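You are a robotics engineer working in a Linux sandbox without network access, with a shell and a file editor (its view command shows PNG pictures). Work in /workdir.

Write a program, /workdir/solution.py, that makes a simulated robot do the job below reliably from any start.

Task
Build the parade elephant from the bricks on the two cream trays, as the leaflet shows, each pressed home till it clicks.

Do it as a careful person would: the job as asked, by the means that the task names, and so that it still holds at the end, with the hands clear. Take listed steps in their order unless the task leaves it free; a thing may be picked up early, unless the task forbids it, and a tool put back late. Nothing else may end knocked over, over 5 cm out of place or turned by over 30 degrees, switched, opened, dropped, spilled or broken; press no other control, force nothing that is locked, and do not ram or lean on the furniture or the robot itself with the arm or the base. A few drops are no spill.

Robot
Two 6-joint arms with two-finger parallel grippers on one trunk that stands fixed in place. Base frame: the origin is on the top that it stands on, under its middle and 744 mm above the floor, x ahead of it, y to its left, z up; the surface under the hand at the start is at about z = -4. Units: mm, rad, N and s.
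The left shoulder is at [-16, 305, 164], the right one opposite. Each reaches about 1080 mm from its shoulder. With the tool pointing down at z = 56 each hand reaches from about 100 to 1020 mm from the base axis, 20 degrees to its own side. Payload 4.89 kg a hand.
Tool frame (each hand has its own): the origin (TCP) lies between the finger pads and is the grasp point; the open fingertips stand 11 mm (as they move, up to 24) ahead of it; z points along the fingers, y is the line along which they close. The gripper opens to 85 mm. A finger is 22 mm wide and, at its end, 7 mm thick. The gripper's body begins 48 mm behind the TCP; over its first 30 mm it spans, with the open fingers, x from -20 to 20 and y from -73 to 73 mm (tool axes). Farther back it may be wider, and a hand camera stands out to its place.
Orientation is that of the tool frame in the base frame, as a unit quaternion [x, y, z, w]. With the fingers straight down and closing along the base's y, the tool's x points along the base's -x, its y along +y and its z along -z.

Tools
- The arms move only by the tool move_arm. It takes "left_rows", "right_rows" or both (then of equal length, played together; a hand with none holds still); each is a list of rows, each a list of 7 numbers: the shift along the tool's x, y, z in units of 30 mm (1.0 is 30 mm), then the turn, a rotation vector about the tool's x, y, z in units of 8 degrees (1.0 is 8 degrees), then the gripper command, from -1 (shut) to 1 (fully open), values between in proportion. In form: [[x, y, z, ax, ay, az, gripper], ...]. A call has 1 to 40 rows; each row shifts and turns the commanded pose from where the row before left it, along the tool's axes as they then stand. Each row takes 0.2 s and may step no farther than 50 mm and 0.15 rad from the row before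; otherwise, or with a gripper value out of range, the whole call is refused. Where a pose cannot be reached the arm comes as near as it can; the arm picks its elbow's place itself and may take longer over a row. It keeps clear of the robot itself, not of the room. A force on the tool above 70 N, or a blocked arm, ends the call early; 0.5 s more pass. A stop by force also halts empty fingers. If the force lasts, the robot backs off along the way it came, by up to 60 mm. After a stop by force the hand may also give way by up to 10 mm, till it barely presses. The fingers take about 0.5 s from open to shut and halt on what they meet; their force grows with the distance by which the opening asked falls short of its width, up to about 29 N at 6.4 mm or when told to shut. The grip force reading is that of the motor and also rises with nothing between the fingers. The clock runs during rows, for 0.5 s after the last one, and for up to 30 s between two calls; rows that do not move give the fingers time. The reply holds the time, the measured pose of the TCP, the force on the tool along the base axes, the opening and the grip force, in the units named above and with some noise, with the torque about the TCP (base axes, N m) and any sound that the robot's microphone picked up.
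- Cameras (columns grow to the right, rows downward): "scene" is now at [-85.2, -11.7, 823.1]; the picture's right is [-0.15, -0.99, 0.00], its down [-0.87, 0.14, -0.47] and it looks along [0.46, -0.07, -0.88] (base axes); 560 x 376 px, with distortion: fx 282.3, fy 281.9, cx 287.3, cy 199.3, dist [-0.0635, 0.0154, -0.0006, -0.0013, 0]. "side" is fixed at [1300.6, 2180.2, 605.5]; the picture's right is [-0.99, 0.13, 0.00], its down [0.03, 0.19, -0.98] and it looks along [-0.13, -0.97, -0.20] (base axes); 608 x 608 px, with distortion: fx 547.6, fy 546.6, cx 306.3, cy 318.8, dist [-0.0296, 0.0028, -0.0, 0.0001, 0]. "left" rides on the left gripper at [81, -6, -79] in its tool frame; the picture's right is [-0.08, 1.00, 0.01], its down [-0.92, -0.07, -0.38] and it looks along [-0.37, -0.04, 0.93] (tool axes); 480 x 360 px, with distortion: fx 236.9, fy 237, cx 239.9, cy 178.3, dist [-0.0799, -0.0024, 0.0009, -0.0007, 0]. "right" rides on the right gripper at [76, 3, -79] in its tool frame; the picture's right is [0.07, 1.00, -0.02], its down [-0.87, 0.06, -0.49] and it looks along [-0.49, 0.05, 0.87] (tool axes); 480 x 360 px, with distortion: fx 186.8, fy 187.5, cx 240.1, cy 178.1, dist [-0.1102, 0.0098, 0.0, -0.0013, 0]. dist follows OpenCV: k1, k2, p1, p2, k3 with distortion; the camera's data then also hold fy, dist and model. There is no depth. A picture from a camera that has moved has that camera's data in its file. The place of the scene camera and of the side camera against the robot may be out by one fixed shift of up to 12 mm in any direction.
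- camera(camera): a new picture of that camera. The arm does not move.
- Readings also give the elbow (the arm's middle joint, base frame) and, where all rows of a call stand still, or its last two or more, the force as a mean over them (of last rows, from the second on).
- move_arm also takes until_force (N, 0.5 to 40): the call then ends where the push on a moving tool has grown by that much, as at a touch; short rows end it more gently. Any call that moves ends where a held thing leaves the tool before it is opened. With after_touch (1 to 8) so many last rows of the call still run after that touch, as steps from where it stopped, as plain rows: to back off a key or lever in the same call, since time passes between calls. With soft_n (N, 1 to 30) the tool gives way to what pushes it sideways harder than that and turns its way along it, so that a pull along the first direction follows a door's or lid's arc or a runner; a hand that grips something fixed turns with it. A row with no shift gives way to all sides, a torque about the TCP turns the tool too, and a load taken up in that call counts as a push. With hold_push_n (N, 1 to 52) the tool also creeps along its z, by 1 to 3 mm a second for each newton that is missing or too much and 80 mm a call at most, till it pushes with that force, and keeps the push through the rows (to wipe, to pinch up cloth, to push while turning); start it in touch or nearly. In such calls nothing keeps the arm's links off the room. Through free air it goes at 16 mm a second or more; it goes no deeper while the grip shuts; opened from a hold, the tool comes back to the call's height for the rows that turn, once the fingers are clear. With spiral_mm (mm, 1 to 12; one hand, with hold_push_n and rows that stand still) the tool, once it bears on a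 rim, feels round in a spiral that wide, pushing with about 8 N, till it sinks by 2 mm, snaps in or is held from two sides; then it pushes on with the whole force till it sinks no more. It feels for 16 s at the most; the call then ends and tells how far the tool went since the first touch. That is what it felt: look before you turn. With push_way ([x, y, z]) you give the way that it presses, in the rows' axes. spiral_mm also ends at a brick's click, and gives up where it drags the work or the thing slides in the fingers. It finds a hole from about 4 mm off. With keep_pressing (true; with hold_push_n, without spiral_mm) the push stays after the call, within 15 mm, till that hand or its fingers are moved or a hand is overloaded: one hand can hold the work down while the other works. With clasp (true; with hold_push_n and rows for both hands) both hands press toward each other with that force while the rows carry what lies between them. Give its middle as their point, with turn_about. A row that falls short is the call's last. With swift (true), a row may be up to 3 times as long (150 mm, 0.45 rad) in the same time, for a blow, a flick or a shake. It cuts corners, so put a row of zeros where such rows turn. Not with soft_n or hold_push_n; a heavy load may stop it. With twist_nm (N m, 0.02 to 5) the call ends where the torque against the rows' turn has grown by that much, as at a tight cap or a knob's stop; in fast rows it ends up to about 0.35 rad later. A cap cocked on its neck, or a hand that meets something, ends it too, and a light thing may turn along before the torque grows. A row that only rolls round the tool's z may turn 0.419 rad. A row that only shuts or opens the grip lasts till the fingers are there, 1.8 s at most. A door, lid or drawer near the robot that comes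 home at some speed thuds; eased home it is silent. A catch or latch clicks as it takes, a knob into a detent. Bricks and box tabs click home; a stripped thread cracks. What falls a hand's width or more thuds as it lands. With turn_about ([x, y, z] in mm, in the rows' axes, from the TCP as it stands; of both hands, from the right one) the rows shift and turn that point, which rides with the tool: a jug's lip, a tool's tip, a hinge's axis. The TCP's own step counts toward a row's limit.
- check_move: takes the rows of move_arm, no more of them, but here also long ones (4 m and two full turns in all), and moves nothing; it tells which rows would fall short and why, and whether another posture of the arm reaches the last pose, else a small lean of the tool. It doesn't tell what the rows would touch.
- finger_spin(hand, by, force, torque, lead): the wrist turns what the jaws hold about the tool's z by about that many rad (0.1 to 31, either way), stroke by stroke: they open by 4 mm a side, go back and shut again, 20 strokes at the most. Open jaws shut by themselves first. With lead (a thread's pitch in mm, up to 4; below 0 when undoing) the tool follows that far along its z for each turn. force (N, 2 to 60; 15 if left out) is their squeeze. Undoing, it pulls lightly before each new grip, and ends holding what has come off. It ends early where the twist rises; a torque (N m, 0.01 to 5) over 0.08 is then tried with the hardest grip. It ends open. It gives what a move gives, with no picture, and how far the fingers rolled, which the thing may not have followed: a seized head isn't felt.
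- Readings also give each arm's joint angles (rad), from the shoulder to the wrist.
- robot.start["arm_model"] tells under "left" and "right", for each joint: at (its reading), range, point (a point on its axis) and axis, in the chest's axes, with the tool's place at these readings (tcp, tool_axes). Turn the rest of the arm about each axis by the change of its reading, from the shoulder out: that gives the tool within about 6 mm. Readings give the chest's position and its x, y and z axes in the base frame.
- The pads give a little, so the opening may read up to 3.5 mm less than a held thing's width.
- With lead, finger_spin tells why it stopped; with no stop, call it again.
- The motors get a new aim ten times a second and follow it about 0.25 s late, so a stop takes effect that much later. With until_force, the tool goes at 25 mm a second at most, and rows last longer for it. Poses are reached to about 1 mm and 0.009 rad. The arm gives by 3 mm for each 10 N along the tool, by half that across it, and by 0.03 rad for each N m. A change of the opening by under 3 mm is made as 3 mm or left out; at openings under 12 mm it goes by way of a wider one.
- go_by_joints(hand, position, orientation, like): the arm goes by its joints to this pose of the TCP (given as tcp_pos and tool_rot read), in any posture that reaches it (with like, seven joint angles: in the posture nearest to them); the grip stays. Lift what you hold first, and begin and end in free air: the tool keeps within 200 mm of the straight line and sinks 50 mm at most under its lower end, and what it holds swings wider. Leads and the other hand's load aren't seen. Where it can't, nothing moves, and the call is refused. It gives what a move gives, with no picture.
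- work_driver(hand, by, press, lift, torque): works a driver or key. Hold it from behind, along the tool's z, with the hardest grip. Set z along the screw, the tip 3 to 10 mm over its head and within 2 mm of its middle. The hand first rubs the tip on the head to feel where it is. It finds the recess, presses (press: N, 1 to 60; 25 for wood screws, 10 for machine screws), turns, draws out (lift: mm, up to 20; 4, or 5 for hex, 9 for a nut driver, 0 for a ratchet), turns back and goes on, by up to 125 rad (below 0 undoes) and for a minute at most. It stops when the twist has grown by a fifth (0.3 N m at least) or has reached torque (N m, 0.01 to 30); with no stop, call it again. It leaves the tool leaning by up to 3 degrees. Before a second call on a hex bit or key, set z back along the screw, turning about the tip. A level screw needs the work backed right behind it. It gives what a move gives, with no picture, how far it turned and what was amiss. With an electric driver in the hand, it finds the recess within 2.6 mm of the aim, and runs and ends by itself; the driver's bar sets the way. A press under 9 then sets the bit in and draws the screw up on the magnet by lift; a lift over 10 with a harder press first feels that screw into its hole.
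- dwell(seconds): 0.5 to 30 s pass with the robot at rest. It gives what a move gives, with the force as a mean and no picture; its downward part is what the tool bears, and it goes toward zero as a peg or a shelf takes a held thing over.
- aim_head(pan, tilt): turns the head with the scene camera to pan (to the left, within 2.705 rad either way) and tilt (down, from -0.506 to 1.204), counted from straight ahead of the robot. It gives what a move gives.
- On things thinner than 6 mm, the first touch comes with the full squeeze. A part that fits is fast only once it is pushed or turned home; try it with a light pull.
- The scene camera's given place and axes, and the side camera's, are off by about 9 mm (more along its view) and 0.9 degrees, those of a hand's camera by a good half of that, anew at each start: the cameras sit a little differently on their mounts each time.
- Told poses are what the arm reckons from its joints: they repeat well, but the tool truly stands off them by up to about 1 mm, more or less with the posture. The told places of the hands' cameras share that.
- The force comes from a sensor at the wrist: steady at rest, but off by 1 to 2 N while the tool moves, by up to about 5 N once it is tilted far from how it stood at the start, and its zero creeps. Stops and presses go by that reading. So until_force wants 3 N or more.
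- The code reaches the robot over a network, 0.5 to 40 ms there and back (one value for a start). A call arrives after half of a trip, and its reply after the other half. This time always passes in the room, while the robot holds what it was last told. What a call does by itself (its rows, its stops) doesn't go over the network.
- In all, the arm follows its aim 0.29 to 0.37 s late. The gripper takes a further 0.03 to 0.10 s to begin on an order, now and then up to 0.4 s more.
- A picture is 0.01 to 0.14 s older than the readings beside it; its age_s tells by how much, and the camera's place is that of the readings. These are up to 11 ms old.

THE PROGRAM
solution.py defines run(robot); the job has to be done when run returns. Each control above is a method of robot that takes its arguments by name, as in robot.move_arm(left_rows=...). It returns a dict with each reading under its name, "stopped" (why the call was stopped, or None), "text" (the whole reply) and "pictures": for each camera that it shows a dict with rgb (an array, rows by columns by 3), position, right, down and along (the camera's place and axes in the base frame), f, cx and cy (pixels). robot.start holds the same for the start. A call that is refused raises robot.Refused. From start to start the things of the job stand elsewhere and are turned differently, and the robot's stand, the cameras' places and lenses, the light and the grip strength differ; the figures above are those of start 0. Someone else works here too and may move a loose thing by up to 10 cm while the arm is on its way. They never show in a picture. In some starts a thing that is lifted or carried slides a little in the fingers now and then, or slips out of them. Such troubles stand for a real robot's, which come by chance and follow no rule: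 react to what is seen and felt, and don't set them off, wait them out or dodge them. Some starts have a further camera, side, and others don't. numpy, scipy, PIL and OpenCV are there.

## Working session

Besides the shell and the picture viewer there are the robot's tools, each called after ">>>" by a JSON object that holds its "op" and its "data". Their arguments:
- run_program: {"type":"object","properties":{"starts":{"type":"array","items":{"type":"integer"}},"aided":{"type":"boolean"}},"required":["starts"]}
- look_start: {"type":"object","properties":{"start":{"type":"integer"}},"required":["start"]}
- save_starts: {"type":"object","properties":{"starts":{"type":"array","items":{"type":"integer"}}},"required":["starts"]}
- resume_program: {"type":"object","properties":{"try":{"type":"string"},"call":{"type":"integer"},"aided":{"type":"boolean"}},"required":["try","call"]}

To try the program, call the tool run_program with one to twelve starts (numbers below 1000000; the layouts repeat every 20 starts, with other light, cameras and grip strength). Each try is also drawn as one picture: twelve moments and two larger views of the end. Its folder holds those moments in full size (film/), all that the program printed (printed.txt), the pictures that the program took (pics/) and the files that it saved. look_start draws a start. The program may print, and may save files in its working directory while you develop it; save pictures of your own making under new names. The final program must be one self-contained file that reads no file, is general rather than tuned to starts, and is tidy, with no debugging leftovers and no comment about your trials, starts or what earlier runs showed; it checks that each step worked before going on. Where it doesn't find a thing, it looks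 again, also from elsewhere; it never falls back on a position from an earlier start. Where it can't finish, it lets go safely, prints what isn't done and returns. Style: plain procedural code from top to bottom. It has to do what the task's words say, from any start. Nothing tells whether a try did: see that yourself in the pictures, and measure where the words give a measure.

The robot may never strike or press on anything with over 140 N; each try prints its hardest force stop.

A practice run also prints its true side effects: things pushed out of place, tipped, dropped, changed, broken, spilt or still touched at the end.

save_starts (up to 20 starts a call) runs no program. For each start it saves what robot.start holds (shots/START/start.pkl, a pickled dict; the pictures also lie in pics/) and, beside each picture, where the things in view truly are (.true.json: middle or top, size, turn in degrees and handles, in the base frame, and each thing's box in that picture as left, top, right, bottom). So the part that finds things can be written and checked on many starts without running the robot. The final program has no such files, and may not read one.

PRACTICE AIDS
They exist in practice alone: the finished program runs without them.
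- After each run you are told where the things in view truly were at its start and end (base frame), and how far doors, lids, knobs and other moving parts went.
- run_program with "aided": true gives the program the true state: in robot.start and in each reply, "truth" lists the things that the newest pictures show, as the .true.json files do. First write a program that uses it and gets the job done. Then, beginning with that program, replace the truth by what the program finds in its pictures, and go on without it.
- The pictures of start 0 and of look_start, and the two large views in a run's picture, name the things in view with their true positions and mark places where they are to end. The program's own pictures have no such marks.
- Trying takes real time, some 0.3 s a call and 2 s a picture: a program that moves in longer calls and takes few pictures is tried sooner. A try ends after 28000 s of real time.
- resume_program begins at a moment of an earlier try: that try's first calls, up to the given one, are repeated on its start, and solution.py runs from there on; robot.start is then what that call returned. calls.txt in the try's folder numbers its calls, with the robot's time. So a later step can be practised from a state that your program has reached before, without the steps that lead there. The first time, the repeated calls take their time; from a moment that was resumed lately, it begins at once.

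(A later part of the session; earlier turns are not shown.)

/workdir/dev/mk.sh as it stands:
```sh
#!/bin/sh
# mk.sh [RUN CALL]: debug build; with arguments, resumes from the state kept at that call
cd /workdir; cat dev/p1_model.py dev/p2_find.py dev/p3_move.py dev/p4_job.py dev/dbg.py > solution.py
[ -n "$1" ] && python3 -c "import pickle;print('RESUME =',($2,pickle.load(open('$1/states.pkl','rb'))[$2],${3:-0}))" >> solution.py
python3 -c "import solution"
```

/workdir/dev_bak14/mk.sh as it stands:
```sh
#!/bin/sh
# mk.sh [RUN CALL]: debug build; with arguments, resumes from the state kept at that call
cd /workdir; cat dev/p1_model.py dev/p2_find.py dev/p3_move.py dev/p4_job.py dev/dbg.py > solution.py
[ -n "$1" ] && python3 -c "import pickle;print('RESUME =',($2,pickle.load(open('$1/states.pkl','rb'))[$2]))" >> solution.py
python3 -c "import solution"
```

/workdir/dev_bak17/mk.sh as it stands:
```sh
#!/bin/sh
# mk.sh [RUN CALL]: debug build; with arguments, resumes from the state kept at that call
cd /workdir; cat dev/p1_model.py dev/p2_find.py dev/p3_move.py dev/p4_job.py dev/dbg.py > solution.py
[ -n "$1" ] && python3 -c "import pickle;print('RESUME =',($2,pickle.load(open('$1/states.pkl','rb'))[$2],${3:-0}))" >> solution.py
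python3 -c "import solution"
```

```bash
cd /workdir/dev; sed -n 1,370p p4_job.py
```

```text
# ---------------------------------------------------------------- getting to know the table

# TCP x, y (toward the arm's side), yaw, tilt
SURVEY = [(380, 80, 0, 15), (200, 170, -20, 30), (250, 300, 0, 30), (380, 370, 0, 15), (440, 240, 0, 5)]
# yaw from the arm's bearing, height, tilt, how far the TCP stands beyond the plate's middle
CALIBRATION = [(0, 180, 0, 30), (-120, 100, 0, 45), (-40, 70, 15, 55), (40, 150, 0, 40), (120, 90, 0, 45)]


def safe_height(scene):
    """A height of the TCP at which the fingers and what they hold pass over everything."""
    return scene['table'] + 70 + max(place[2, 3] for _, place in scene['built'])


def go(scene, arm, goal):
    return follow(arm, route(arm, goal, safe_height(scene)))


def park(arm):
    spot = hand_pose((400, arm['side'] * 500, 320), 0)
    if norm(arm['aim'] - spot) > 10 and not any(follow(arm, route(arm, spot, height)) for height in (320, 170)):
        back_off(arm, raised(arm['aim'], max(0.0, 230 - arm['aim'][2, 3])))
        arm['robot'].go_by_joints(hand=arm['name'], position=spot[:3, 3].tolist(), orientation=[0, 1, 0, 0])
        arm['aim'] = spot
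        follow(arm, [spot])


def take_turn(scene, arm):
    """Clears the other arm away; heights are from now on those that this arm has felt."""
    for other in scene['arms']:
        if other is not arm:
            park(other)
    scene['table'] = arm.get('table', scene['table'])


def survey_pose(arm, number):
    """The poses that overlook an arm's side; each further round of them stands a little elsewhere."""
    x, y, yaw, tilt = SURVEY[number % len(SURVEY)]
    shift = (0, 35, -35)[number // len(SURVEY) % 3]
    return hand_pose((x + abs(shift) / 2, arm['side'] * y + shift, 240), arm['side'] * yaw + shift / 3, tilt)


def seek_plate(scene, arm, leeway=FLAT):
    """Finds the plate from above, trying one outlook after the other."""
    for attempt, number in enumerate((0, 5, 10, 1, 4, 6, 0)):
        if go(scene, arm, survey_pose(arm, number)):
            pose, likeness = find_plate([beside_held(arm, look(arm))], scene['built'], scene['table'], leeway)
            say('seek plate', six(pose), likeness)
            if likeness > ALIKE - 0.03 * attempt:
                scene['plate'] = frame((*pose[:2, 3], scene['table']), (0, 0, yaw_of(pose)))
                return
    raise RuntimeError('the base plate is not to be seen')


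def solve_mount(sightings, level=None):
    """The camera's correction and the plate's pose that explain all sightings, and the error left in pixels."""
    studs = shape('base')[2][::7]
    first = sightings[0][1]

    def errors(x):
        terms = [x[:3] / 30, x[3:6] / 3, [0 if level is None else 10 * (x[8] - level)]]
        for view, seen in sightings:
            plate = frame(x[6:9], (0, 0, x[9] + 180 * round((yaw_of(seen) - yaw_of(first)) / 180)))
            corrected = dict(view, pose=view['told'] @ frame(x[:3], x[3:6]))
            terms.append((project(corrected, apply(plate, studs)) - project(view, apply(seen, studs))).ravel())
        return np.concatenate(terms)

    result = least_squares(errors, np.r_[np.zeros(6), first[:3, 3], yaw_of(first)])
    x = result.x
    return frame(x[:3], x[3:6]), frame(x[6:9], (0, 0, x[9])), np.sqrt(np.mean(result.fun ** 2))


def calibrate(scene, arm):
    """Learns how the hand's camera sits and blurs from views of the plate, and the table's height by touch."""
    take_turn(scene, arm)
    for _ in range(4):
        arm['opening'] = OPEN
        seek_plate(scene, arm, LEVEL)
        middle = scene['plate'][:3, 3]
        bearing = wrist_angle(arm, hand_pose(middle, 0))[0]
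        sightings = []
        for yaw, height, tilt, beyond in CALIBRATION:
            spot = apply(frame(middle, (0, 0, bearing + yaw)), (beyond, 0, height))
            if go(scene, arm, hand_pose(spot, bearing + yaw, tilt)):
                view = look(arm)
                pose = find_plate([view], scene['built'], scene['table'], LEVEL)[0]
                arm['blur'] = view['blur'] = max((0.5, 0.65, 0.8, 1.0, 1.2), key=lambda blur: mismatch(
                    dict(view, blur=blur), [('base', pose)], pose)[2])
                pose, likeness = fit([view], scene['built'], pose, FREE)
                if likeness > ALIKE:
                    sightings.append((view, pose))
        if len(sightings) < 3:
            continue
        _, plate, error = solve_mount(sightings)
        say('calib', len(sightings), error, six(plate))
        arm['opening'] = 32
        if error > 0.6 or not go(scene, arm, hand_pose(plate[:3, 3] + (0, 0, 48), bearing + wrap(yaw_of(plate) + 45 - bearing, 90))):
            continue
        touched = press(arm, 22, 4, 1.5)
        level = arm['tool'][2, 3] - tip_ahead(arm['width']) - KINDS['base'][3] - STUD_HEIGHT
        back_off(arm, raised(arm['aim'], 70))
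        if touched and abs(level - plate[2, 3]) < 7:
            arm['correction'], plate, _ = solve_mount(sightings, level)
            scene['plate'], likeness = find_plate([look(arm)], scene['built'], level)
            say('calibrated', six(arm['correction']), level, arm['blur'], six(inv(plate) @ scene['plate']), likeness)
            if likeness > 0.5 and norm((scene['plate'] - plate)[:3, 3]) < 3:
                arm['table'] = scene['table'] = level
                return
    raise RuntimeError(f"the {arm['name']} camera could not be calibrated")


def odds_of_parts(scene):
    """A map of how much less likely than on a tray a part is at each spot."""
    trays = scene['trays'].values()
    corners = [apply(tray['pose'], box((-0.5, 0.5), (-0.5, 0.5), [0]) * tray['width']) for tray in trays]
    wider = 20 * min(scene['surveys'], 4)
    table = cells_near(np.vstack(corners + [box([30], (-300, 300), [0])]) - (wider, 0, 0), 20 + wider) & (GRID[..., 0] > 10 - wider / 2)
    table &= norm(GRID, axis=-1) > POST
    for arm in scene['arms']:
        table &= np.abs(GRID - arm['base']).max(-1) > ARM_FOOT
    odds = np.where(np.max([tray_depth(tray, GRID) for tray in trays], 0) > 8, 0.0, np.where(table, -0.25, -np.inf))
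    for spot in scene['false spots']:
        odds -= 0.2 * (norm(GRID - spot, axis=-1) < 20)
    return odds


def survey(scene):
    """Maps the trays and the parts that are not yet built in."""
    evidence = {}
    for arm in reversed(scene['arms']):
        take_turn(scene, arm)
        arm['opening'] = OPEN
        first = scene['surveys'] * len(SURVEY)
        views = [look(arm) for number in range(first, first + len(SURVEY)) if go(scene, arm, survey_pose(arm, number))]
        if not views:
            raise RuntimeError(f"the {arm['name']} arm cannot overlook its tray")
        pose, likeness = find_plate(views[:1], scene['built'], scene['table'])
        if likeness > ALIKE:
            scene['plate'] = pose
        views = [without(view, placed(scene['plate'], scene['built'][1:])) for view in views]
        colours, known = top_view(views, scene['table'] + TRAY_RIM)
        tray = scene['trays'][arm['name']] = find_tray(colours, known, arm['side'])
        cream = cream_of(colours[known & (tray_depth(tray, GRID) > 0)])
        evidence[arm['name']] = {colour: sure * known for colour, sure in colour_evidence(colours, cream).items()}
    on_left = GRID[..., 1] > scene['plate'][1, 3]
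    evidence = {colour: np.where(on_left, evidence['left'][colour], sure) for colour, sure in evidence['right'].items()}
    parts = find_parts(scene, evidence, odds_of_parts(scene), [entry[1] for entry in LEAFLET[len(scene['built']) - 1:]])
    for part, known in itertools.product(parts, scene['loose']):
        if known['likeness'] and known['kind'] in look_alikes(part['kind']) and norm((known['pose'] - part['pose'])[:2, 3]) < 7:
            part.update(known, likeness=known['likeness'] * (scene['surveys'] % 3 > 0))
    scene['loose'] = parts
    scene['surveys'] += 1
    say('SURVEY', [(p['kind'], p['pose'][:2, 3].round().tolist()) for p in scene['loose']])


def stands_apart(scene, found, part):
    """Whether what was found for a part is not just a piece of another one, or of an arm's foot."""
    others = [(other['kind'], other['pose']) for other in scene['loose'] if other['likeness'] and other is not part]
    middle = middle_of(found['kind'], found['pose'])
    if any(np.abs(middle[:2] - arm['base']).max() < ARM_FOOT and tray_depth(scene['trays'][arm['name']], middle) < 8
           for arm in scene['arms']):
        return False
    return all((shape(kind)[1] @ (*apply(inv(pose), middle), 1)).max() > 0
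               for kind, pose in others + placed(scene['plate'], scene['built']))


def inspect(scene, arm, part):
    """Looks at a part and its neighbours from close by; if need be, from two sides.  Tells whether it is there."""
    spot = middle_of(part['kind'], part['pose'])[:2]
    arm['opening'] = OPEN
    outward = np.degrees(np.arctan2(*(spot - arm['base'])[::-1]))
    least = ALIKE - 0.04 * min(2, sum(norm(spot - other) < 20 for other in scene['false spots']))
    views = []
    for yaw, beyond, height, tilt in [(0, 35, 85, 0), (outward, 55, 80, 15), (outward, 80, 95, 30), (outward, 100, 110, 40),
                                      (70, 20, 85, 0), (-70, 20, 85, 0), (outward + 40, 50, 95, 30), (outward - 40, 50, 95, 30)]:
        over = hand_pose(apply(frame((*spot, scene['table']), (0, 0, yaw)), (beyond, 0, height)), yaw, tilt)
        if norm(over[:2, 3] - scene['plate'][:2, 3]) < 170:
            over[2, 3] = max(over[2, 3], safe_height(scene) - 10, floor_at(scene, spot) + 65)
        if len(views) == 2 or any(abs(wrap(heading(view['tool']) - yaw)) < 35 for view in views) or not go(scene, arm, over):
            continue
        views.append(look(arm))
        for other in scene['loose']:
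            middle = middle_of(other['kind'], other['pose'])[:2]
            near = norm(middle - spot) < 80 and studs_in_view(views[-1], [(other['kind'], other['pose'])]).all()
            if other is part or (near and not other['likeness']):
                found = identify(views if other is part else views[-1:], look_alikes(other['kind']), (*middle, floor_at(scene, middle)))
                if other is part and len(views) == 2: say('FALLEN', found['kind'], middle_of(found['kind'], found['pose']), found['pose'][:3, 2], found['likeness'])
                say('inspect' if other is part else '  beside', found['kind'], six(found['pose'])[[0, 1, 5]], found['likeness'])
                other.update(found if found['likeness'] > least and stands_apart(scene, found, other) else {'likeness': 0.0})
        tag('inspect', part=dict(part))
        if part['likeness'] > 0.7 and part['tries'] < 2:
            break
    return part['likeness'] > 0


# ---------------------------------------------------------------- taking parts

# how the hand may lean about the line along which it closes; to put a part down it may also lean across that line
TILTS = [0, 15, 30, 45, 55, -15, -25]
LEANS = [hand_pose((0, 0, 0), 0, tilt) for tilt in TILTS] + [frame(turn=(roll, 0, 0)) @ DOWN for roll in (48, -48)]
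# the least cosine of a part's lean at which it counts as standing on its underside
UPRIGHT = 0.8
# where to seek a part that has slid in the fingers: along the tool's x and z, and turned about its y
SLIPS = [(0, 0, 0), (0, 4, 0), (0, -4, 0), (4, 0, 0), (-4, 0, 0), (0, 8, 0), (0, 3, 12), (0, 3, -12)]


def along_edges(corners):
    """Points along the lines between all pairs of corners."""
    pairs = np.array(list(itertools.combinations(corners, 2)))
    return np.vstack([np.linspace(a, b, int(norm(b - a) / 2.5) + 2) for a, b in pairs])


def obstacles(scene, ignored=None):
    """Points on everything that stands on the table."""
    parts = [(part['kind'], part['pose']) for part in scene['loose'] if part is not ignored]
    points = [apply(pose, along_edges(with_studs(kind))) for kind, pose in parts + placed(scene['plate'], scene['built'])]
    points += [along_edges(solid) for solid in MAST_FOOT]
    for tray in scene['trays'].values():
        half = tray['width'] / 2
        side = box(np.arange(-half, half, 2), (half - 2, half + 2), scene['table'] + np.array([TRAY_FLOOR + 3, TRAY_RIM]))
        points += [apply(tray['pose'] @ frame(turn=(0, 0, turn)), side) for turn in range(0, 360, 90)]
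    return np.vstack(points)


def room_round(solids, pose, points):
    """The least distance of the points from these solids, given by their planes in the frame pose."""
    spread = 1 + norm(pose[:2, 2])
    local = apply(inv(pose), points[norm(points[:, :2] - pose[:2, 3], axis=1) < (60 + points[:, 2]) * spread])
    return min((local @ planes[:, :3].T + planes[:, 3]).max(1).min(initial=50) for planes in solids)


@functools.cache
def hand_planes(opening):
    return [planes_of(solid) for solid in gripper_solids(opening) + [CAMERA_BOX, WRIST_BOX]]


def leans_safely(arm, tool):
    """Whether the wrist stays off the arm's base, up from the table and away from what stands beyond the trays."""
    wrist, spot = apply(tool, (0, 0, -250))[:2], tool[:2, 3]
    return (norm(wrist - arm['base']) > max(240, norm(spot - arm['base']) - 110)
            and (np.abs(wrist) < np.maximum(np.abs(spot) + 70, (450, 480))).all())


def best_lean(held):
    """The lean of the hand that brings a held part nearest to upright, and the angle that is then left."""
    lean = max(LEANS, key=lambda lean: (lean @ held)[2, 2])
    return lean, np.degrees(np.arccos(min(1.0, (lean @ held)[2, 2])))


def as_it_lies(part):
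    """A frame in the middle of the face that the part lies on, z upward, and the part's size along its axes."""
    turns = [frame(turn=turn) for turn in Rotation.create_group('O').as_rotvec(degrees=True)]
    turn = max(turns, key=lambda turn: (part['pose'] @ turn)[2, 2] + np.trace(turn) / 1000)
    corners = apply(inv(turn), with_studs(part['kind']))
    low, high = corners.min(0), corners.max(0)
    return part['pose'] @ turn @ frame((*(low + high)[:2] / 2, low[2])), high - low


def next_place(scene):
    """The kind of the part that the leaflet asks for next, and its pose on the plate."""
    _, kind, x, y, layer, turn = LEAFLET[len(scene['built']) - 1]
    return kind, frame((x * PITCH, y * PITCH, KINDS['base'][3] + layer * BRICK), (0, 0, turn))


def handiest_place(scene, arm, held):
    """The next place, turned half round if the part allows it and the wrist rolls less then, and that roll."""
    kind, place = next_place(scene)
    places = [place @ frame(turn=(0, 0, turn)) for turn in (0, 180) if turn % symmetry(kind) == 0]
    rolls = [abs(wrist_angle(arm, scene['plate'] @ place @ inv(held))[1]) for place in places]
    return places[np.argmin(rolls)], min(rolls)


def grasps_of(scene, arm, part):
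    """The ways to take a part with room for the fingers, the best first.  A direct one allows building it in at once."""
    kind, sloped, upright = part['kind'], KINDS[part['kind']][4], part['pose'][2, 2] > UPRIGHT
    pose, size = as_it_lies(part)
    floor = apply(part['pose'], with_studs(kind))[:, 2].min()
    points = obstacles(scene, part)
    points = points[norm(points[:, :2] - pose[:2, 3], axis=1) < 160 + 2 * points[:, 2]]
    grasps = []
    for turn in range(0, 360, 90):
        length, width = size[1::-1] if turn % 180 else size[:2]
        yaw = wrap(yaw_of(pose) + turn)
        if width > 70 or (abs(yaw) > 110 and pose[0, 3] > 280):
            continue
        by_lip = sloped and abs((inv(part['pose']) @ pose @ frame(turn=(0, 0, turn)))[1, 1]) < 0.5
        shifts = {0, -4, 4} | {sign * round(length / 2 - end) for sign in (1, -1) for end in (8, 16)}
        depths = (1.2,) if size[2] < 12 or (by_lip and upright) else (6.5, 10.5) if size[2] < 25 else (size[2] - 20, size[2] - 16)
        for shift, depth, gap, tilt in itertools.product(shifts, depths, (5, 2.5), TILTS):
            lean = np.sin(np.radians(tilt))
            tool = (pose @ frame(turn=(0, 0, turn)) @ hand_pose((shift - 5 * lean, 0, depth + 11 * abs(lean)), 0, tilt)
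                    @ frame((0, 0, -tip_ahead(width))))
            if not leans_safely(arm, tool) or apply(tool, np.vstack(gripper_solids(width + 2 * gap)))[:, 2].min() < floor + 1:
                continue
            room = room_round(hand_planes(width + 2 * gap), tool, points)
            held = inv(tool) @ part['pose'] @ frame(turn=(0, 0, turn * (symmetry(kind) == 90)))
            direct = (upright and not tilt and abs(shift) <= 4 - 4 * sloped and (turn % 180 == 0 or symmetry(kind) == 90)
                      and handiest_place(scene, arm, held)[1] < WRIST_RANGE - 10)
            cost = (8 * (not direct) + abs(shift) / 4 + (depth != depths[0]) + 2 * (gap < 5) + abs(tilt) / 10 + 6 * by_lip
                    + abs(yaw) / 180 + 2 * max(0, 3 - room) + best_lean(held)[1] / 2)
            if room > 0.8:
                grasps.append({'tool': tool, 'held': held, 'opening': width + 2 * gap, 'width': width, 'direct': direct, 'cost': cost})
                grasps[-1]['dbg'] = (turn, shift, depth, gap, tilt, round(room, 1))
    return sorted(grasps, key=lambda grasp: grasp['cost'])


def take(scene, arm, part):
    """Takes the part in the best way that the arm reaches.  Gives that grasp, or None if there is none."""
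    for grasp in grasps_of(scene, arm, part)[:150]:
        way = route(arm, raised(grasp['tool'], 25), safe_height(scene), [grasp['tool']])
        if way:
            break
    else:
        return None
    say('grasp', grasp['dbg'], grasp['direct'])
    arm['opening'] = grasp['opening']
    if follow(arm, way):
        spot = frame(part['pose'][:3, 3])
        seen, likeness = fit([look(arm)], [(part['kind'], inv(spot) @ part['pose'])], spot)
        tag('pre')
        say('  pre', six(inv(spot) @ seen), likeness)
        if likeness > 0.45 and norm((seen - spot)[:3, 3]) < 3 and not press(arm, 25, 5, 3):
            move(arm, [arm['aim']], rest=0)
            set_grip(arm, 0)
            x, _, z = apply(inv(arm['tool']) @ seen @ inv(spot), grasp['tool'][:3, 3])
            held = frame((x, 0, z)) @ grasp['held']
            arm['load'] = {'kind': part['kind'], 'width': grasp['width'], 'pose': held, 'gripped': held}
            say('  gripped', arm['width'], six(inv(grasp['tool']) @ arm['tool']))
            if not still_held(arm):
                set_grip(arm, grasp['opening'])
        else:
            say('  NOT TAKEN', six(inv(grasp['tool']) @ arm['tool']))
    back_off(arm, raised(arm['aim'], 40))
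    if still_held(arm):
        scene['loose'] = [other for other in scene['loose'] if other is not part]
    return grasp


def slide_free(scene, arm, part):
    """Slides a part away from what hems it in, with the fingertips on its studs."""
    kind, points = part['kind'], obstacles(scene, part)
    solid = [planes_of(with_studs(kind))]

    def room_along(shift):
        rooms = [room_round(solid, frame(shift * share) @ part['pose'], points) for share in (0.25, 0.5, 0.75, 1)]
        return min(rooms[-1], 20) + 10 * min(*rooms, 0) - norm(shift) / 20

    shift = max((apply(frame(turn=(0, 0, way)), (far, 0, 0)) for way in range(0, 360, 15) for far in (15, 25, 40)), key=room_along)
    corners = apply(part['pose'], with_studs(kind))
    summit = corners[corners[:, 2] > corners[:, 2].max() - 2].mean(0)
    tools = [hand_pose(summit + (0, 0, 11 * np.sin(np.radians(tilt))), yaw_of(as_it_lies(part)[0]) + turn, tilt)
             @ frame((11 * (tilt > 0), 0, -tip_ahead(ON_STUDS))) for tilt in (0, 15, 30) for turn in range(0, 360, 90)]
    arm['opening'] = ON_STUDS
    for tool in tools:
        if (abs(heading(tool)) < 110 and leans_safely(arm, tool) and room_round(hand_planes(ON_STUDS), tool, points) > 0
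                and follow(arm, route(arm, raised(tool, 12), safe_height(scene), [tool, frame(shift) @ tool]))):
            say('SLIDE', shift)
            if press(arm, 16, 3.5):
                move(arm, [frame(shift) @ arm['aim']], 3, hold_push_n=5, push_way=(-tool[2, :3]).tolist())
                say('  slid', six(inv(frame(shift) @ tool) @ arm['tool']), arm['force'])
                arm['aim'] = arm['tool']
                part['pose'] = frame(shift) @ part['pose']
            back_off(arm, raised(arm['aim'], 30))
            return


def still_held(arm):
    if arm['load'] and not -3.5 < arm['width'] - arm['load']['width'] < 1.5:
        say('LOST', arm['width'])
```

```bash
cd /workdir/dev; sed -n 371,720p p4_job.py; cat dbg.py; cat sm.sh odd.sh hook_drop.py
```

```text
        arm['load'] = None
    return arm['load'] is not None


def beside_held(arm, view):
    return without(view, [(arm['load']['kind'], view['tool'] @ arm['load']['pose'])]) if arm['load'] else view


def measure_held(scene, arm, view):
    """Measures how the part sits in the fingers: as it was gripped, unless a slip explains the view better."""
    load = arm['load']
    spot, camera = (view['tool'] @ load['pose'])[:3, 3], view['pose'][:2, 3]
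    view = without(view, [(kind, pose) for kind, pose in placed(scene['plate'], scene['built'])
                          if pose[2, 3] + KINDS[kind][3] > spot[2] and norm(pose[:2, 3] - camera) < norm(spot[:2] - camera)])
    middle = view['tool'] @ frame(apply(load['gripped'], (0, 0, KINDS[load['kind']][3] / 2)))
    parts = [(load['kind'], inv(middle) @ view['tool'] @ load['gripped'])]
    pose, likeness = fit([view], parts, middle, (0.3, 5, 0.02, 0.05, 0.1, 0.2))
    say('  held', six(inv(middle) @ pose), likeness)
    for x, z, pitch in SLIPS:
        slipped, score = fit([view], parts, middle @ frame((x, 0, z), (0, pitch, 0)), (5, 5, 5, 0.05, 5, 0.2), (2, 1))
        slip = inv(middle) @ slipped
        say('     slip', six(slip), score)
        if score > max(likeness + (0.04 if slip[2, 3] > 1.5 + abs(slip[0, 3]) else 0.12), 0.5) and (np.abs(slip[:3, 3]) < (10, 2, 12)).all():
            pose, likeness = slipped, score
            load['gripped'] = inv(view['tool']) @ pose @ parts[0][1]
            say('  SLIPPED', six(slip), likeness)
        if likeness > ALIKE:
            break
    load['pose'] = inv(view['tool']) @ pose @ parts[0][1] if likeness > 0.35 else load['gripped']


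def let_go(arm):
    set_grip(arm, min(arm['width'] + 8, OPEN))
    arm['load'] = None
    back_off(arm, arm['aim'] @ frame((0, 0, -35)))


def set_down(scene, arm, taker):
    """Puts the held part down, as upright as can be, on a free spot of the taker's tray.  Tells whether the hand is empty."""
    kind, tray = arm['load']['kind'], scene['trays'][taker['name']]
    lean = best_lean(arm['load']['pose'])[0]
    lying = lean @ arm['load']['pose']
    lowest = np.vstack([apply(lying, with_studs(kind)), apply(lean, np.vstack(gripper_solids(arm['width'])))])[:, 2].min()
    lean = frame((*-middle_of(kind, lying)[:2], -lowest)) @ lean
    points, cells = obstacles(scene), GRID[::8, ::8]
    spots = cells[(tray_depth(tray, cells) > 25) & (norm(cells - taker['base'], axis=-1) > 275)]
    spots = sorted(spots, key=lambda spot: -norm(points[:, :2] - spot, axis=1).min())
    options = []
    for spot, yaw in itertools.product(spots[:25], range(-100, 101, 20)):
        tool = frame((*spot, floor_at(scene, spot)), (0, 0, yaw)) @ lean
        part = {'kind': kind, 'pose': tool @ arm['load']['pose'], 'likeness': ALIKE, 'tries': -1}
        room = min(room_round([planes_of(with_studs(kind))], part['pose'], points),
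                   room_round(hand_planes(42), as_it_lies(part)[0] @ hand_pose((0, 0, 24), 0), points),
                   room_round(hand_planes(arm['load']['width'] + 8), tool, points))
        # a slope that lies crosswise to the robot can be taken again from either end
        lengthwise = abs(part['pose'][0, 0]) * KINDS[kind][4]
        if leans_safely(arm, tool) and room > 0:
            options.append((abs(yaw) / 30 + 8 * lengthwise - min(room, 15), tool, part))
    for cost, tool, part in sorted(options, key=lambda option: option[0])[:60]:
        arrived = follow(arm, route(arm, raised(tool, 20), safe_height(scene) + 10, [tool]))
        if not still_held(arm):
            return True
        if arrived:
            say('set down', six(tool), cost, best_lean(arm['load']['pose'])[1])
            press(arm, 26, 3.5, 1.5)
            say('   at', six(inv(tool) @ arm['tool']))
            scene['loose'].append(part)
            let_go(arm)
            return True
    return False


def put_by(scene, arm, taker):
    """Puts the held part on the taker's tray or, if there is no room, on the other one."""
    if not any(set_down(scene, arm, other) for other in sorted(scene['arms'], key=lambda other: other is not taker)):
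        raise RuntimeError(f"there is no room to put the {arm['load']['kind']} down")


def make_room(scene, arm, part):
    """Frees a part that the fingers cannot get round: by turns a neighbour is taken away, or it is slid aside."""
    def gap(other):
        return room_round([planes_of(with_studs(part['kind']))], part['pose'], along_edges(corners_of(other)))

    for other in sorted(scene['loose'], key=gap) if part['tries'] % 2 else []:
        if other is not part and gap(other) < 25 and inspect(scene, arm, other) and take(scene, arm, other) and arm['load']:
            put_by(scene, arm, arm)
            return
    slide_free(scene, arm, part)


def fetch(scene, kind):
    """Gets a part of this kind into a hand, held so that it can be built in, and gives that arm."""
    def effort(part):
        on_plate = norm((part['pose'] - scene['plate'])[:2, 3]) < 100
        return part['tries'] - 2 * on_plate - (part['likeness'] > 0) / 2 - part['pose'][0, 3] / 2000

    for _ in range(30):
        parts = [part for part in scene['loose'] if kind in ([part['kind']] if part['likeness'] else look_alikes(part['kind']))]
        if not parts:
            survey(scene)
            continue
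        part = min(parts, key=effort)
        part['tries'] += 1
        spot = middle_of(part['kind'], part['pose'])[:2]
        arms = sorted(scene['arms'], key=lambda arm: -tray_depth(scene['trays'][arm['name']], spot))
        arm = arms[part['tries'] % 5 == 4]
        take_turn(scene, arm)
        if part['tries'] % 5 == 3:
            survey(scene)
        elif part['tries'] % 7 == 6 or not inspect(scene, arm, part):
            scene['false spots'].append(spot)
            survey(scene)
        elif part['kind'] == kind or part['pose'][2, 2] < UPRIGHT:
            grasp = take(scene, arm, part)
            if grasp is None:
                make_room(scene, arm, part)
            elif arm['load'] and grasp['direct']:
                return arm
            elif arm['load']:
                put_by(scene, arm, arm)
    raise RuntimeError(f'no {kind} could be taken')


# ---------------------------------------------------------------- building

# how far above its seat a part stands when it first touches the studs, and when it has gone in
TOUCHING, SUNK = (3.2, 4.7), 2.2
# the shifts from the measured place, along the tool's x and y, that are tried one after the other till a part goes in
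NUDGES = [(0, 0), (0, 0), (-1, 0), (1, 0), (0, 0.8), (0, -0.8), (-2, 0), (2, 0), (-1.2, 1), (-1.2, -1), (1.2, 1), (1.2, -1), (0, 0)]


def track_plate(scene, arm, view):
    """Measures the plate with what is built on it.  Tells whether it lies about where it was thought to be."""
    before = raised(scene['plate'], scene['table'] - scene['plate'][2, 3])
    view = beside_held(arm, view)
    pose, likeness = max((fit([view], scene['built'], before, FLAT, scales) for scales in [(1,), (4, 2, 1)]), key=lambda result: result[1])
    say('  plate', six(inv(before) @ pose)[[0, 1, 5]], likeness)
    if likeness < 0.7 or len(scene['built']) < 4:
        other, score = find_plate([view], scene['built'], scene['table'])
        if score > likeness and (norm((other - pose)[:3, 3]) > 4 or abs(wrap(yaw_of(other) - yaw_of(pose), 180)) > 4):
            say('  ELSEWHERE', six(inv(before) @ other)[[0, 1, 5]], score)
            return False
    moved = norm(apply(pose, shape('base')[0]) - apply(before, shape('base')[0]), axis=1).max()
    if likeness > 0.5 and moved < 8:
        scene['plate'] = pose
    return scene['plate'] is pose


def away_from_neighbours(scene, kind, place):
    """A small shift, in the plate's axes, that keeps a part off the walls beside its place on its way down."""
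    own = apply(place, shape(kind)[0])
    shift = np.zeros(2)
    for other, pose in scene['built']:
        corners = apply(pose, shape(other)[0])
        gaps = np.maximum(corners.min(0) - own.max(0), own.min(0) - corners.max(0))[:2]
        if abs(pose[2, 3] - place[2, 3]) < 1 and gaps.max() < 1:
            shift[gaps.argmax()] = 2 * np.sign((place - pose)[gaps.argmax(), 3])
    return shift


def pressing_spots(scene, kind, place, shift):
    """Where fingertips press a part straight down: on its studs over each part below it, or on a slope's ridge."""
    own, height, spots = shape(kind)[0], KINDS[kind][3], set()
    if KINDS[kind][4] and kind != EAR and not shift:
        return [(9, 0, height)]
    for other, pose in scene['built']:
        corners = apply(inv(place) @ pose, shape(other)[0])
        low, high = np.maximum(corners.min(0), own.min(0)), np.minimum(corners.max(0), own.max(0))
        if abs(corners[:, 2].max()) < 1 and (high - low)[:2].min() > 1:
            spots.add(-6 if KINDS[kind][4] else round((low[0] + high[0]) / 2))
    return [(x + shift, 0, height + STUD_HEIGHT) for x in sorted(spots)]


def seat(scene, arm):
    """Sets the held part on its place and presses it in.  Tells whether it is there to be let go of."""
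    load, kind = arm['load'], arm['load']['kind']
    place, roll = handiest_place(scene, arm, load['pose'])
    clicks, nudges = arm['clicks'], [(place @ inv(load['pose']))[:2, :2] @ nudge for nudge in NUDGES]

    def over(height, shift=(0, 0)):
        return scene['plate'] @ frame((*shift, height)) @ place @ inv(load['pose'])

    def offsets():
        """How far each corner of the part stands from where it belongs, in the plate's axes."""
        return apply(inv(scene['plate']) @ arm['tool'] @ load['pose'], shape(kind)[0] * (1, 1, 0)) - apply(place, shape(kind)[0] * (1, 1, 0))

    def measure(held_too=True):
        view = look(arm)
        tag('seat', load=dict(load), P=scene['plate'], built=list(scene['built']), place=place, table=scene['table'])
        if still_held(arm) and held_too:
            measure_held(scene, arm, view)
        return still_held(arm) and track_plate(scene, arm, view)

    def ready():
        """Whether the part still sits straight enough, and far enough out for the fingertips to stay off what is below."""
        tips = apply(inv(load['pose']), box((-11, 11), [0], [tip_ahead(load['width'])]))
        return -load['pose'][2, 2] > 0.94 and tips[:, 2].min() > (STUD_HEIGHT if place[2, 3] < BRICK else -0.5)

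    if roll > WRIST_RANGE or not (go(scene, arm, over(40)) and measure() and ready()):
        return False
    if not follow(arm, [over(30, away_from_neighbours(scene, kind, place))], 10):
        return False
    if press(arm, 19, 6, 3) and offsets()[:, 2].mean() > 14:
        say('  BLOCKED', offsets().mean(0))
        return False
    allowed = 0.8
    while nudges and still_held(arm):
        follow(arm, [raised(arm['aim'], 3), over(9, nudges[0]), over(6.5, nudges[0])], 3)
        if not press(arm, 10, 4, 0.6):
            return False
        height = offsets()[:, 2].mean()
        say('  touch', offsets().mean(0), arm['clicks'] - clicks, arm['force'])
        if arm['clicks'] == clicks and height > SUNK:
            surprise = np.clip(height, *TOUCHING) - height
            for key in ('pose', 'gripped'):
                load[key] = load[key] @ frame((0, 0, surprise))
            seen = measure(abs(surprise) > 0.5)
            miss = norm(offsets()[:, :2] - nudges[0], axis=1).max()
            say('  miss', miss, offsets().mean(0), seen)
            if seen and miss > allowed and allowed < 1.5:
                allowed += 0.2
                continue
        going_in = max(SUNK, offsets()[:, 2].mean() - 1.5)
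        for force in (12, 15, 18, 21, 24, 24, 27, 30):
            press(arm, 20, force)
            say('  PRESS', kind, tuple(nudges[0].round(1).tolist()), offsets().mean(0), arm['clicks'] - clicks, arm['force'])
            if arm['clicks'] > clicks:
                return True
            if force >= 21 and not -SUNK < offsets()[:, 2].mean() < going_in:
                break
        height = offsets()[:, 2].mean()
        if not measure():
            return False
        say('  seen after', offsets().mean(0))
        if max(height, offsets()[:, 2].mean(), np.ptp(offsets()[:, 2]) / 2) < SUNK:
            return True
        if not ready():
            return False
        nudges, allowed = nudges[1:], 0.8
    return still_held(arm)


def press_on(scene, arm, spot, clear, force):
    """Presses with the shut fingertips on a spot given on the plate.  Gives how much higher it was met."""
    top = scene['plate'] @ spot @ frame((0, 0, tip_ahead(0)))
    tool = min((top @ hand_pose((0, 0, 0), yaw) for yaw in (0, 180)), key=lambda tool: abs(wrap(heading(tool) - heading(arm['aim']))))
    follow(arm, [raised(tool, clear)] * 3 + [raised(tool, 7)], 10)
    press(arm, 32, force, 1.5)
    height = arm['tool'][2, 3] - tool[2, 3]
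    say('  top', spot[:3, 3], force, six(inv(tool) @ arm['tool']), arm['width'], arm['clicks'])
    back_off(arm, raised(arm['aim'], clear - height))
    return height


def press_home(scene, arm, kind, place, clicks):
    """Presses on a part that has not yet clicked, ever harder.  Gives how far it stands too high.

    An ear overhangs and may lever the legs loose; pressing on the far end of the red brick levers them back.
    """
    heights = []
    for shift, force in [(0, 20), (-4, 26), (4, 32), (0, 40), (0, 40)]:
        if arm['clicks'] > clicks or min(heights, default=0) < -SUNK:
            break
        set_grip(arm, 0)
        if arm['clicks'] == clicks or kind != EAR:
            heights = [press_on(scene, arm, place @ frame(spot), 18, force) for spot in pressing_spots(scene, kind, place, shift)]
        for force in (20, 26, 32):
            if arm['clicks'] < clicks and kind == EAR:
                end = frame((dict(scene['built'])[BLANKET][0, 3], -26 * np.sign(place[1, 3]), place[2, 3]), turn_of(place))
                press_on(scene, arm, raised(end, STUD_HEIGHT), 18 + BRICK, force)
    return 0.0 if arm['clicks'] > clicks else np.mean(heights or [0.0])


def build_in(scene, kind, place):
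    """Fetches a part and presses it home on its place.  Tells whether it clicked."""
    for _ in range(8):
        arm = fetch(scene, kind)
        clicks, seated = arm['clicks'], seat(scene, arm)
        for _ in range(3):
            if not seated and still_held(arm):
                seek_plate(scene, arm)
                seated = still_held(arm) and seat(scene, arm)
        if seated:
            move(arm, [raised(arm['aim'], -1.5)], rest=0)
            let_go(arm)
            if abs(press_home(scene, arm, kind, place, clicks)) < SUNK:
                scene['built'].append((kind, place))
                return arm['clicks'] > clicks
        if still_held(arm):
            put_by(scene, arm, next(other for other in scene['arms'] if other is not arm))
            continue
        spot = arm['tool'][:2, 3]
        below = {'kind': kind, 'pose': frame((*spot, floor_at(scene, spot)), (0, 0, heading(arm['tool']))), 'likeness': 0.0, 'tries': 0}
        scene['loose'].append(below)
        if not inspect(scene, arm, below):
            survey(scene)
    raise RuntimeError(f'the {kind} did not go in')


def build(scene):
    """Works through the leaflet and has a last look at the whole."""
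    for step, kind, *where in LEAFLET[len(scene['built']) - 1:]:
        say('=====', step, kind, *where[:3])
        keep(scene)
        if not build_in(scene, *next_place(scene)):
            print(f'Step {step}: the {kind} sits on its place, but no click was heard.')
    arm = min(scene['arms'], key=lambda arm: norm((arm['tool'] - scene['plate'])[:2, 3]))
    set_grip(arm, OPEN)
    seek_plate(scene, arm)


def withdraw(scene, arm):
    """Puts down what the hand still holds and takes it clear of the work."""
    if still_held(arm) and not any(set_down(scene, arm, taker) for taker in scene['arms']):
        press(arm, arm['aim'][2, 3] - scene['table'], 4)
        let_go(arm)
    park(arm)


def run(robot):
    scene = {'arms': [make_arm(robot, 'left'), make_arm(robot, 'right')], 'table': 0.0, 'built': alone('base'),
             'trays': {}, 'loose': [], 'surveys': 0, 'false spots': []}
    try:
        for arm in scene['arms']:
            park(arm)
        for _ in range(3):
            for arm in scene['arms']:
                calibrate(scene, arm)
            if np.ptp([arm['table'] for arm in scene['arms']]) < 2:
                break
        survey(scene)
        if 'before' in globals(): before(scene)
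        build(scene)
        print('The elephant is built.')
    except (RuntimeError, robot.Refused) as trouble:
        say('Error', trouble)
        missing = [f'{kind} (step {step})' for step, kind, *_ in LEAFLET[len(scene['built']) - 1:]]
        print(f"Stopped: {trouble}.  Not done: {', '.join(missing) or 'the last check'}.")
    for arm in sorted(scene['arms'], key=lambda arm: arm['load'] is not None):
        withdraw(scene, arm)

# ---- debugging wrapper (not part of the final program)
import pickle, traceback, time as _time
np.set_printoptions(precision=2, suppress=True, linewidth=200)
LOG, OUT, LAST = [], [], {}
def say(*a):
    OUT.append(f"[{len(LOG)}|{LAST.get('n',0)}] " + ' '.join(('%.2f' % x if isinstance(x, (float, np.floating)) else str(x)) for x in a))
def six(T): return np.r_[T[:3, 3], turn_of(T)]
class Spy:
    def __init__(s, r): s.r = r; s.start = r.start; s.Refused = r.Refused; LAST['read'] = r.start; LAST['n'] = 0
    def go_by_joints(s, **k): LAST['n'] += 1; say('BY JOINTS'); return s.r.go_by_joints(**k)
    def check_move(s, **k): LAST['n'] += 1; return s.r.check_move(**k)
    def move_arm(s, **k):
        LAST['n'] += 1
        r = s.r.move_arm(**k); LAST['read'] = r
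        if r.get('heard'): say('HEARD', r['heard'])
        if r['stopped'] and 'until_force' not in k: say('STOPPED', r['stopped'][:250])
        return r
    def camera(s, camera):
        LAST['n'] += 1
        r = s.r.camera(camera=camera); LAST['truth'] = r.get('truth')
        LOG.append(dict(r, cam=camera, tag='', n=LAST['n'], read={k: v for k, v in LAST['read'].items() if k not in ('pictures', 'arm_model', 'truth', 'text')}))
        return r
_look = look
def look(arm):
    v = _look(arm); LOG[-1]['corr'] = arm['correction']; LOG[-1]['blur'] = arm['blur']; v['id'] = len(LOG) - 1; return v
def tag(name, **k):
    LOG[-1]['tag'] = name; LOG[-1].update(k)
STATES = {}
def keep(scene):
    robots = [a.pop('robot') for a in scene['arms']]
    STATES[LAST['n']] = pickle.dumps(scene)
    for a, r in zip(scene['arms'], robots): a['robot'] = r
RESUME = None
def resumed(robot):
    LAST['n'] = RESUME[0]
    scene = pickle.loads(RESUME[1])
    for a in scene['arms']:
        a['robot'] = robot
        if RESUME[2] and 'left_tcp_pos' in robot.start: note(a, robot.start); a['aim'] = a['tool']
    for p in scene['loose']: p.setdefault('tries', 0)
    if RESUME[2]: LAST['n'] = RESUME[2]
    if 'before' in globals(): before(scene)
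    build(scene)
_run = run
def run(robot):
    t = _time.process_time()
    try: (resumed if RESUME else _run)(Spy(robot))
    except Exception: say(traceback.format_exc()); print(traceback.format_exc()[-600:])
    say('END time', LAST['read']['time'], 'cpu', _time.process_time() - t)
    pickle.dump(LOG, open('log.pkl', 'wb')); pickle.dump(STATES, open('states.pkl', 'wb')); open('out.txt', 'w').write('\n'.join(OUT) + '\n')
#!/bin/sh
# compact summary of a run's out.txt
python3 - "$@" <<'PY'
import sys,re
for d in sys.argv[1:]:
    print('##',d); line=''
    for l in open(d+'/out.txt'):
        m=re.match(r'\[(\d+)\|(\d+)\] +(.*)',l)
        if not m:
            if 'Error' in l: line+=' '+l.strip()[:90]
            continue
        t=m[3]; w=t.split()
        if w[0]=='=====': print(line); line=f'[{m[1]}|{m[2]}] '+' '.join(w[2:])+':'
        elif w[0]=='HEARD': line+=' '+' '.join(w[1:])[:30]
        elif w[0]=='miss': line+=' m'+w[1]
        elif w[0]=='PRESS': line+=' P'
        elif w[0]=='top': line+=' T'
        elif w[0]=='inspect': line+=' i' + ('' if float(w[-1])>0.7 else w[-1])
        elif w[0]=='grasp': line+=' g' if w[-1]=='True' else ' G'
        elif w[0] in('SLIPPED',): line+=' SLIP'+re.sub(r' +',' ',t[8:])[:45]
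        elif w[0].isupper() and w[0]!='END' or w[0] in('set','seek'): line+=' '+w[0]
        elif w[0]=='END': line+=' '+t
    print(line[:900])
PY
#!/bin/sh
# only the unusual lines of sm.sh
/workdir/dev/sm.sh "$@" | grep -vE "^\[[0-9|]+\] [a-z0-9 -]+: (i )+(G set i )?g (m[0-9.]+ )+click P( T)*$" | grep -v "^ seek seek SURVEY$"

def before(scene):
    rng = np.random.default_rng(int(abs(scene['plate'][0, 3]) * 100))
    for kind in ['grey 2x2', 'grey 2x6', 'grey slope', 'pink slope', 'red plate', 'red 2x4', 'orange plate', 'yellow 2x2']:
        if rng.random() < 0.3: continue
        arm = fetch(scene, kind)
        tray = scene['trays'][arm['name']]; points, cells = obstacles(scene), GRID[::8, ::8]
        spots = cells[(tray_depth(tray, cells) > 45) & (norm(cells - arm['base'], axis=-1) > 275)]
        spot = max(spots, key=lambda spot: norm(points[:, :2] - spot, axis=1).min())
        go(scene, arm, hand_pose((*spot, rng.uniform(90, 150)), rng.uniform(-50, 50), rng.uniform(35, 60)))
        set_grip(arm, 85); arm['load'] = None
        scene['loose'].append({'kind': kind, 'pose': frame((*spot, floor_at(scene, spot))), 'likeness': 0.0, 'tries': 3})
        say('DROPPED', kind, spot)
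    survey(scene)
```

```bash
cd /workdir; rm -rf dev_bak27; cp -r dev dev_bak27; dev/mk.sh; tail -3 solution.py; df -h /workdir | tail -1; du -sh runs
```

```text
    except Exception: say(traceback.format_exc()); print(traceback.format_exc()[-600:])
    say('END time', LAST['read']['time'], 'cpu', _time.process_time() - t)
    pickle.dump(LOG, open('log.pkl', 'wb')); pickle.dump(STATES, open('states.pkl', 'wb')); open('out.txt', 'w').write('\n'.join(OUT) + '\n')
/dev/vda        252G  6.6G   75G   9% /
5.1G	runs
```

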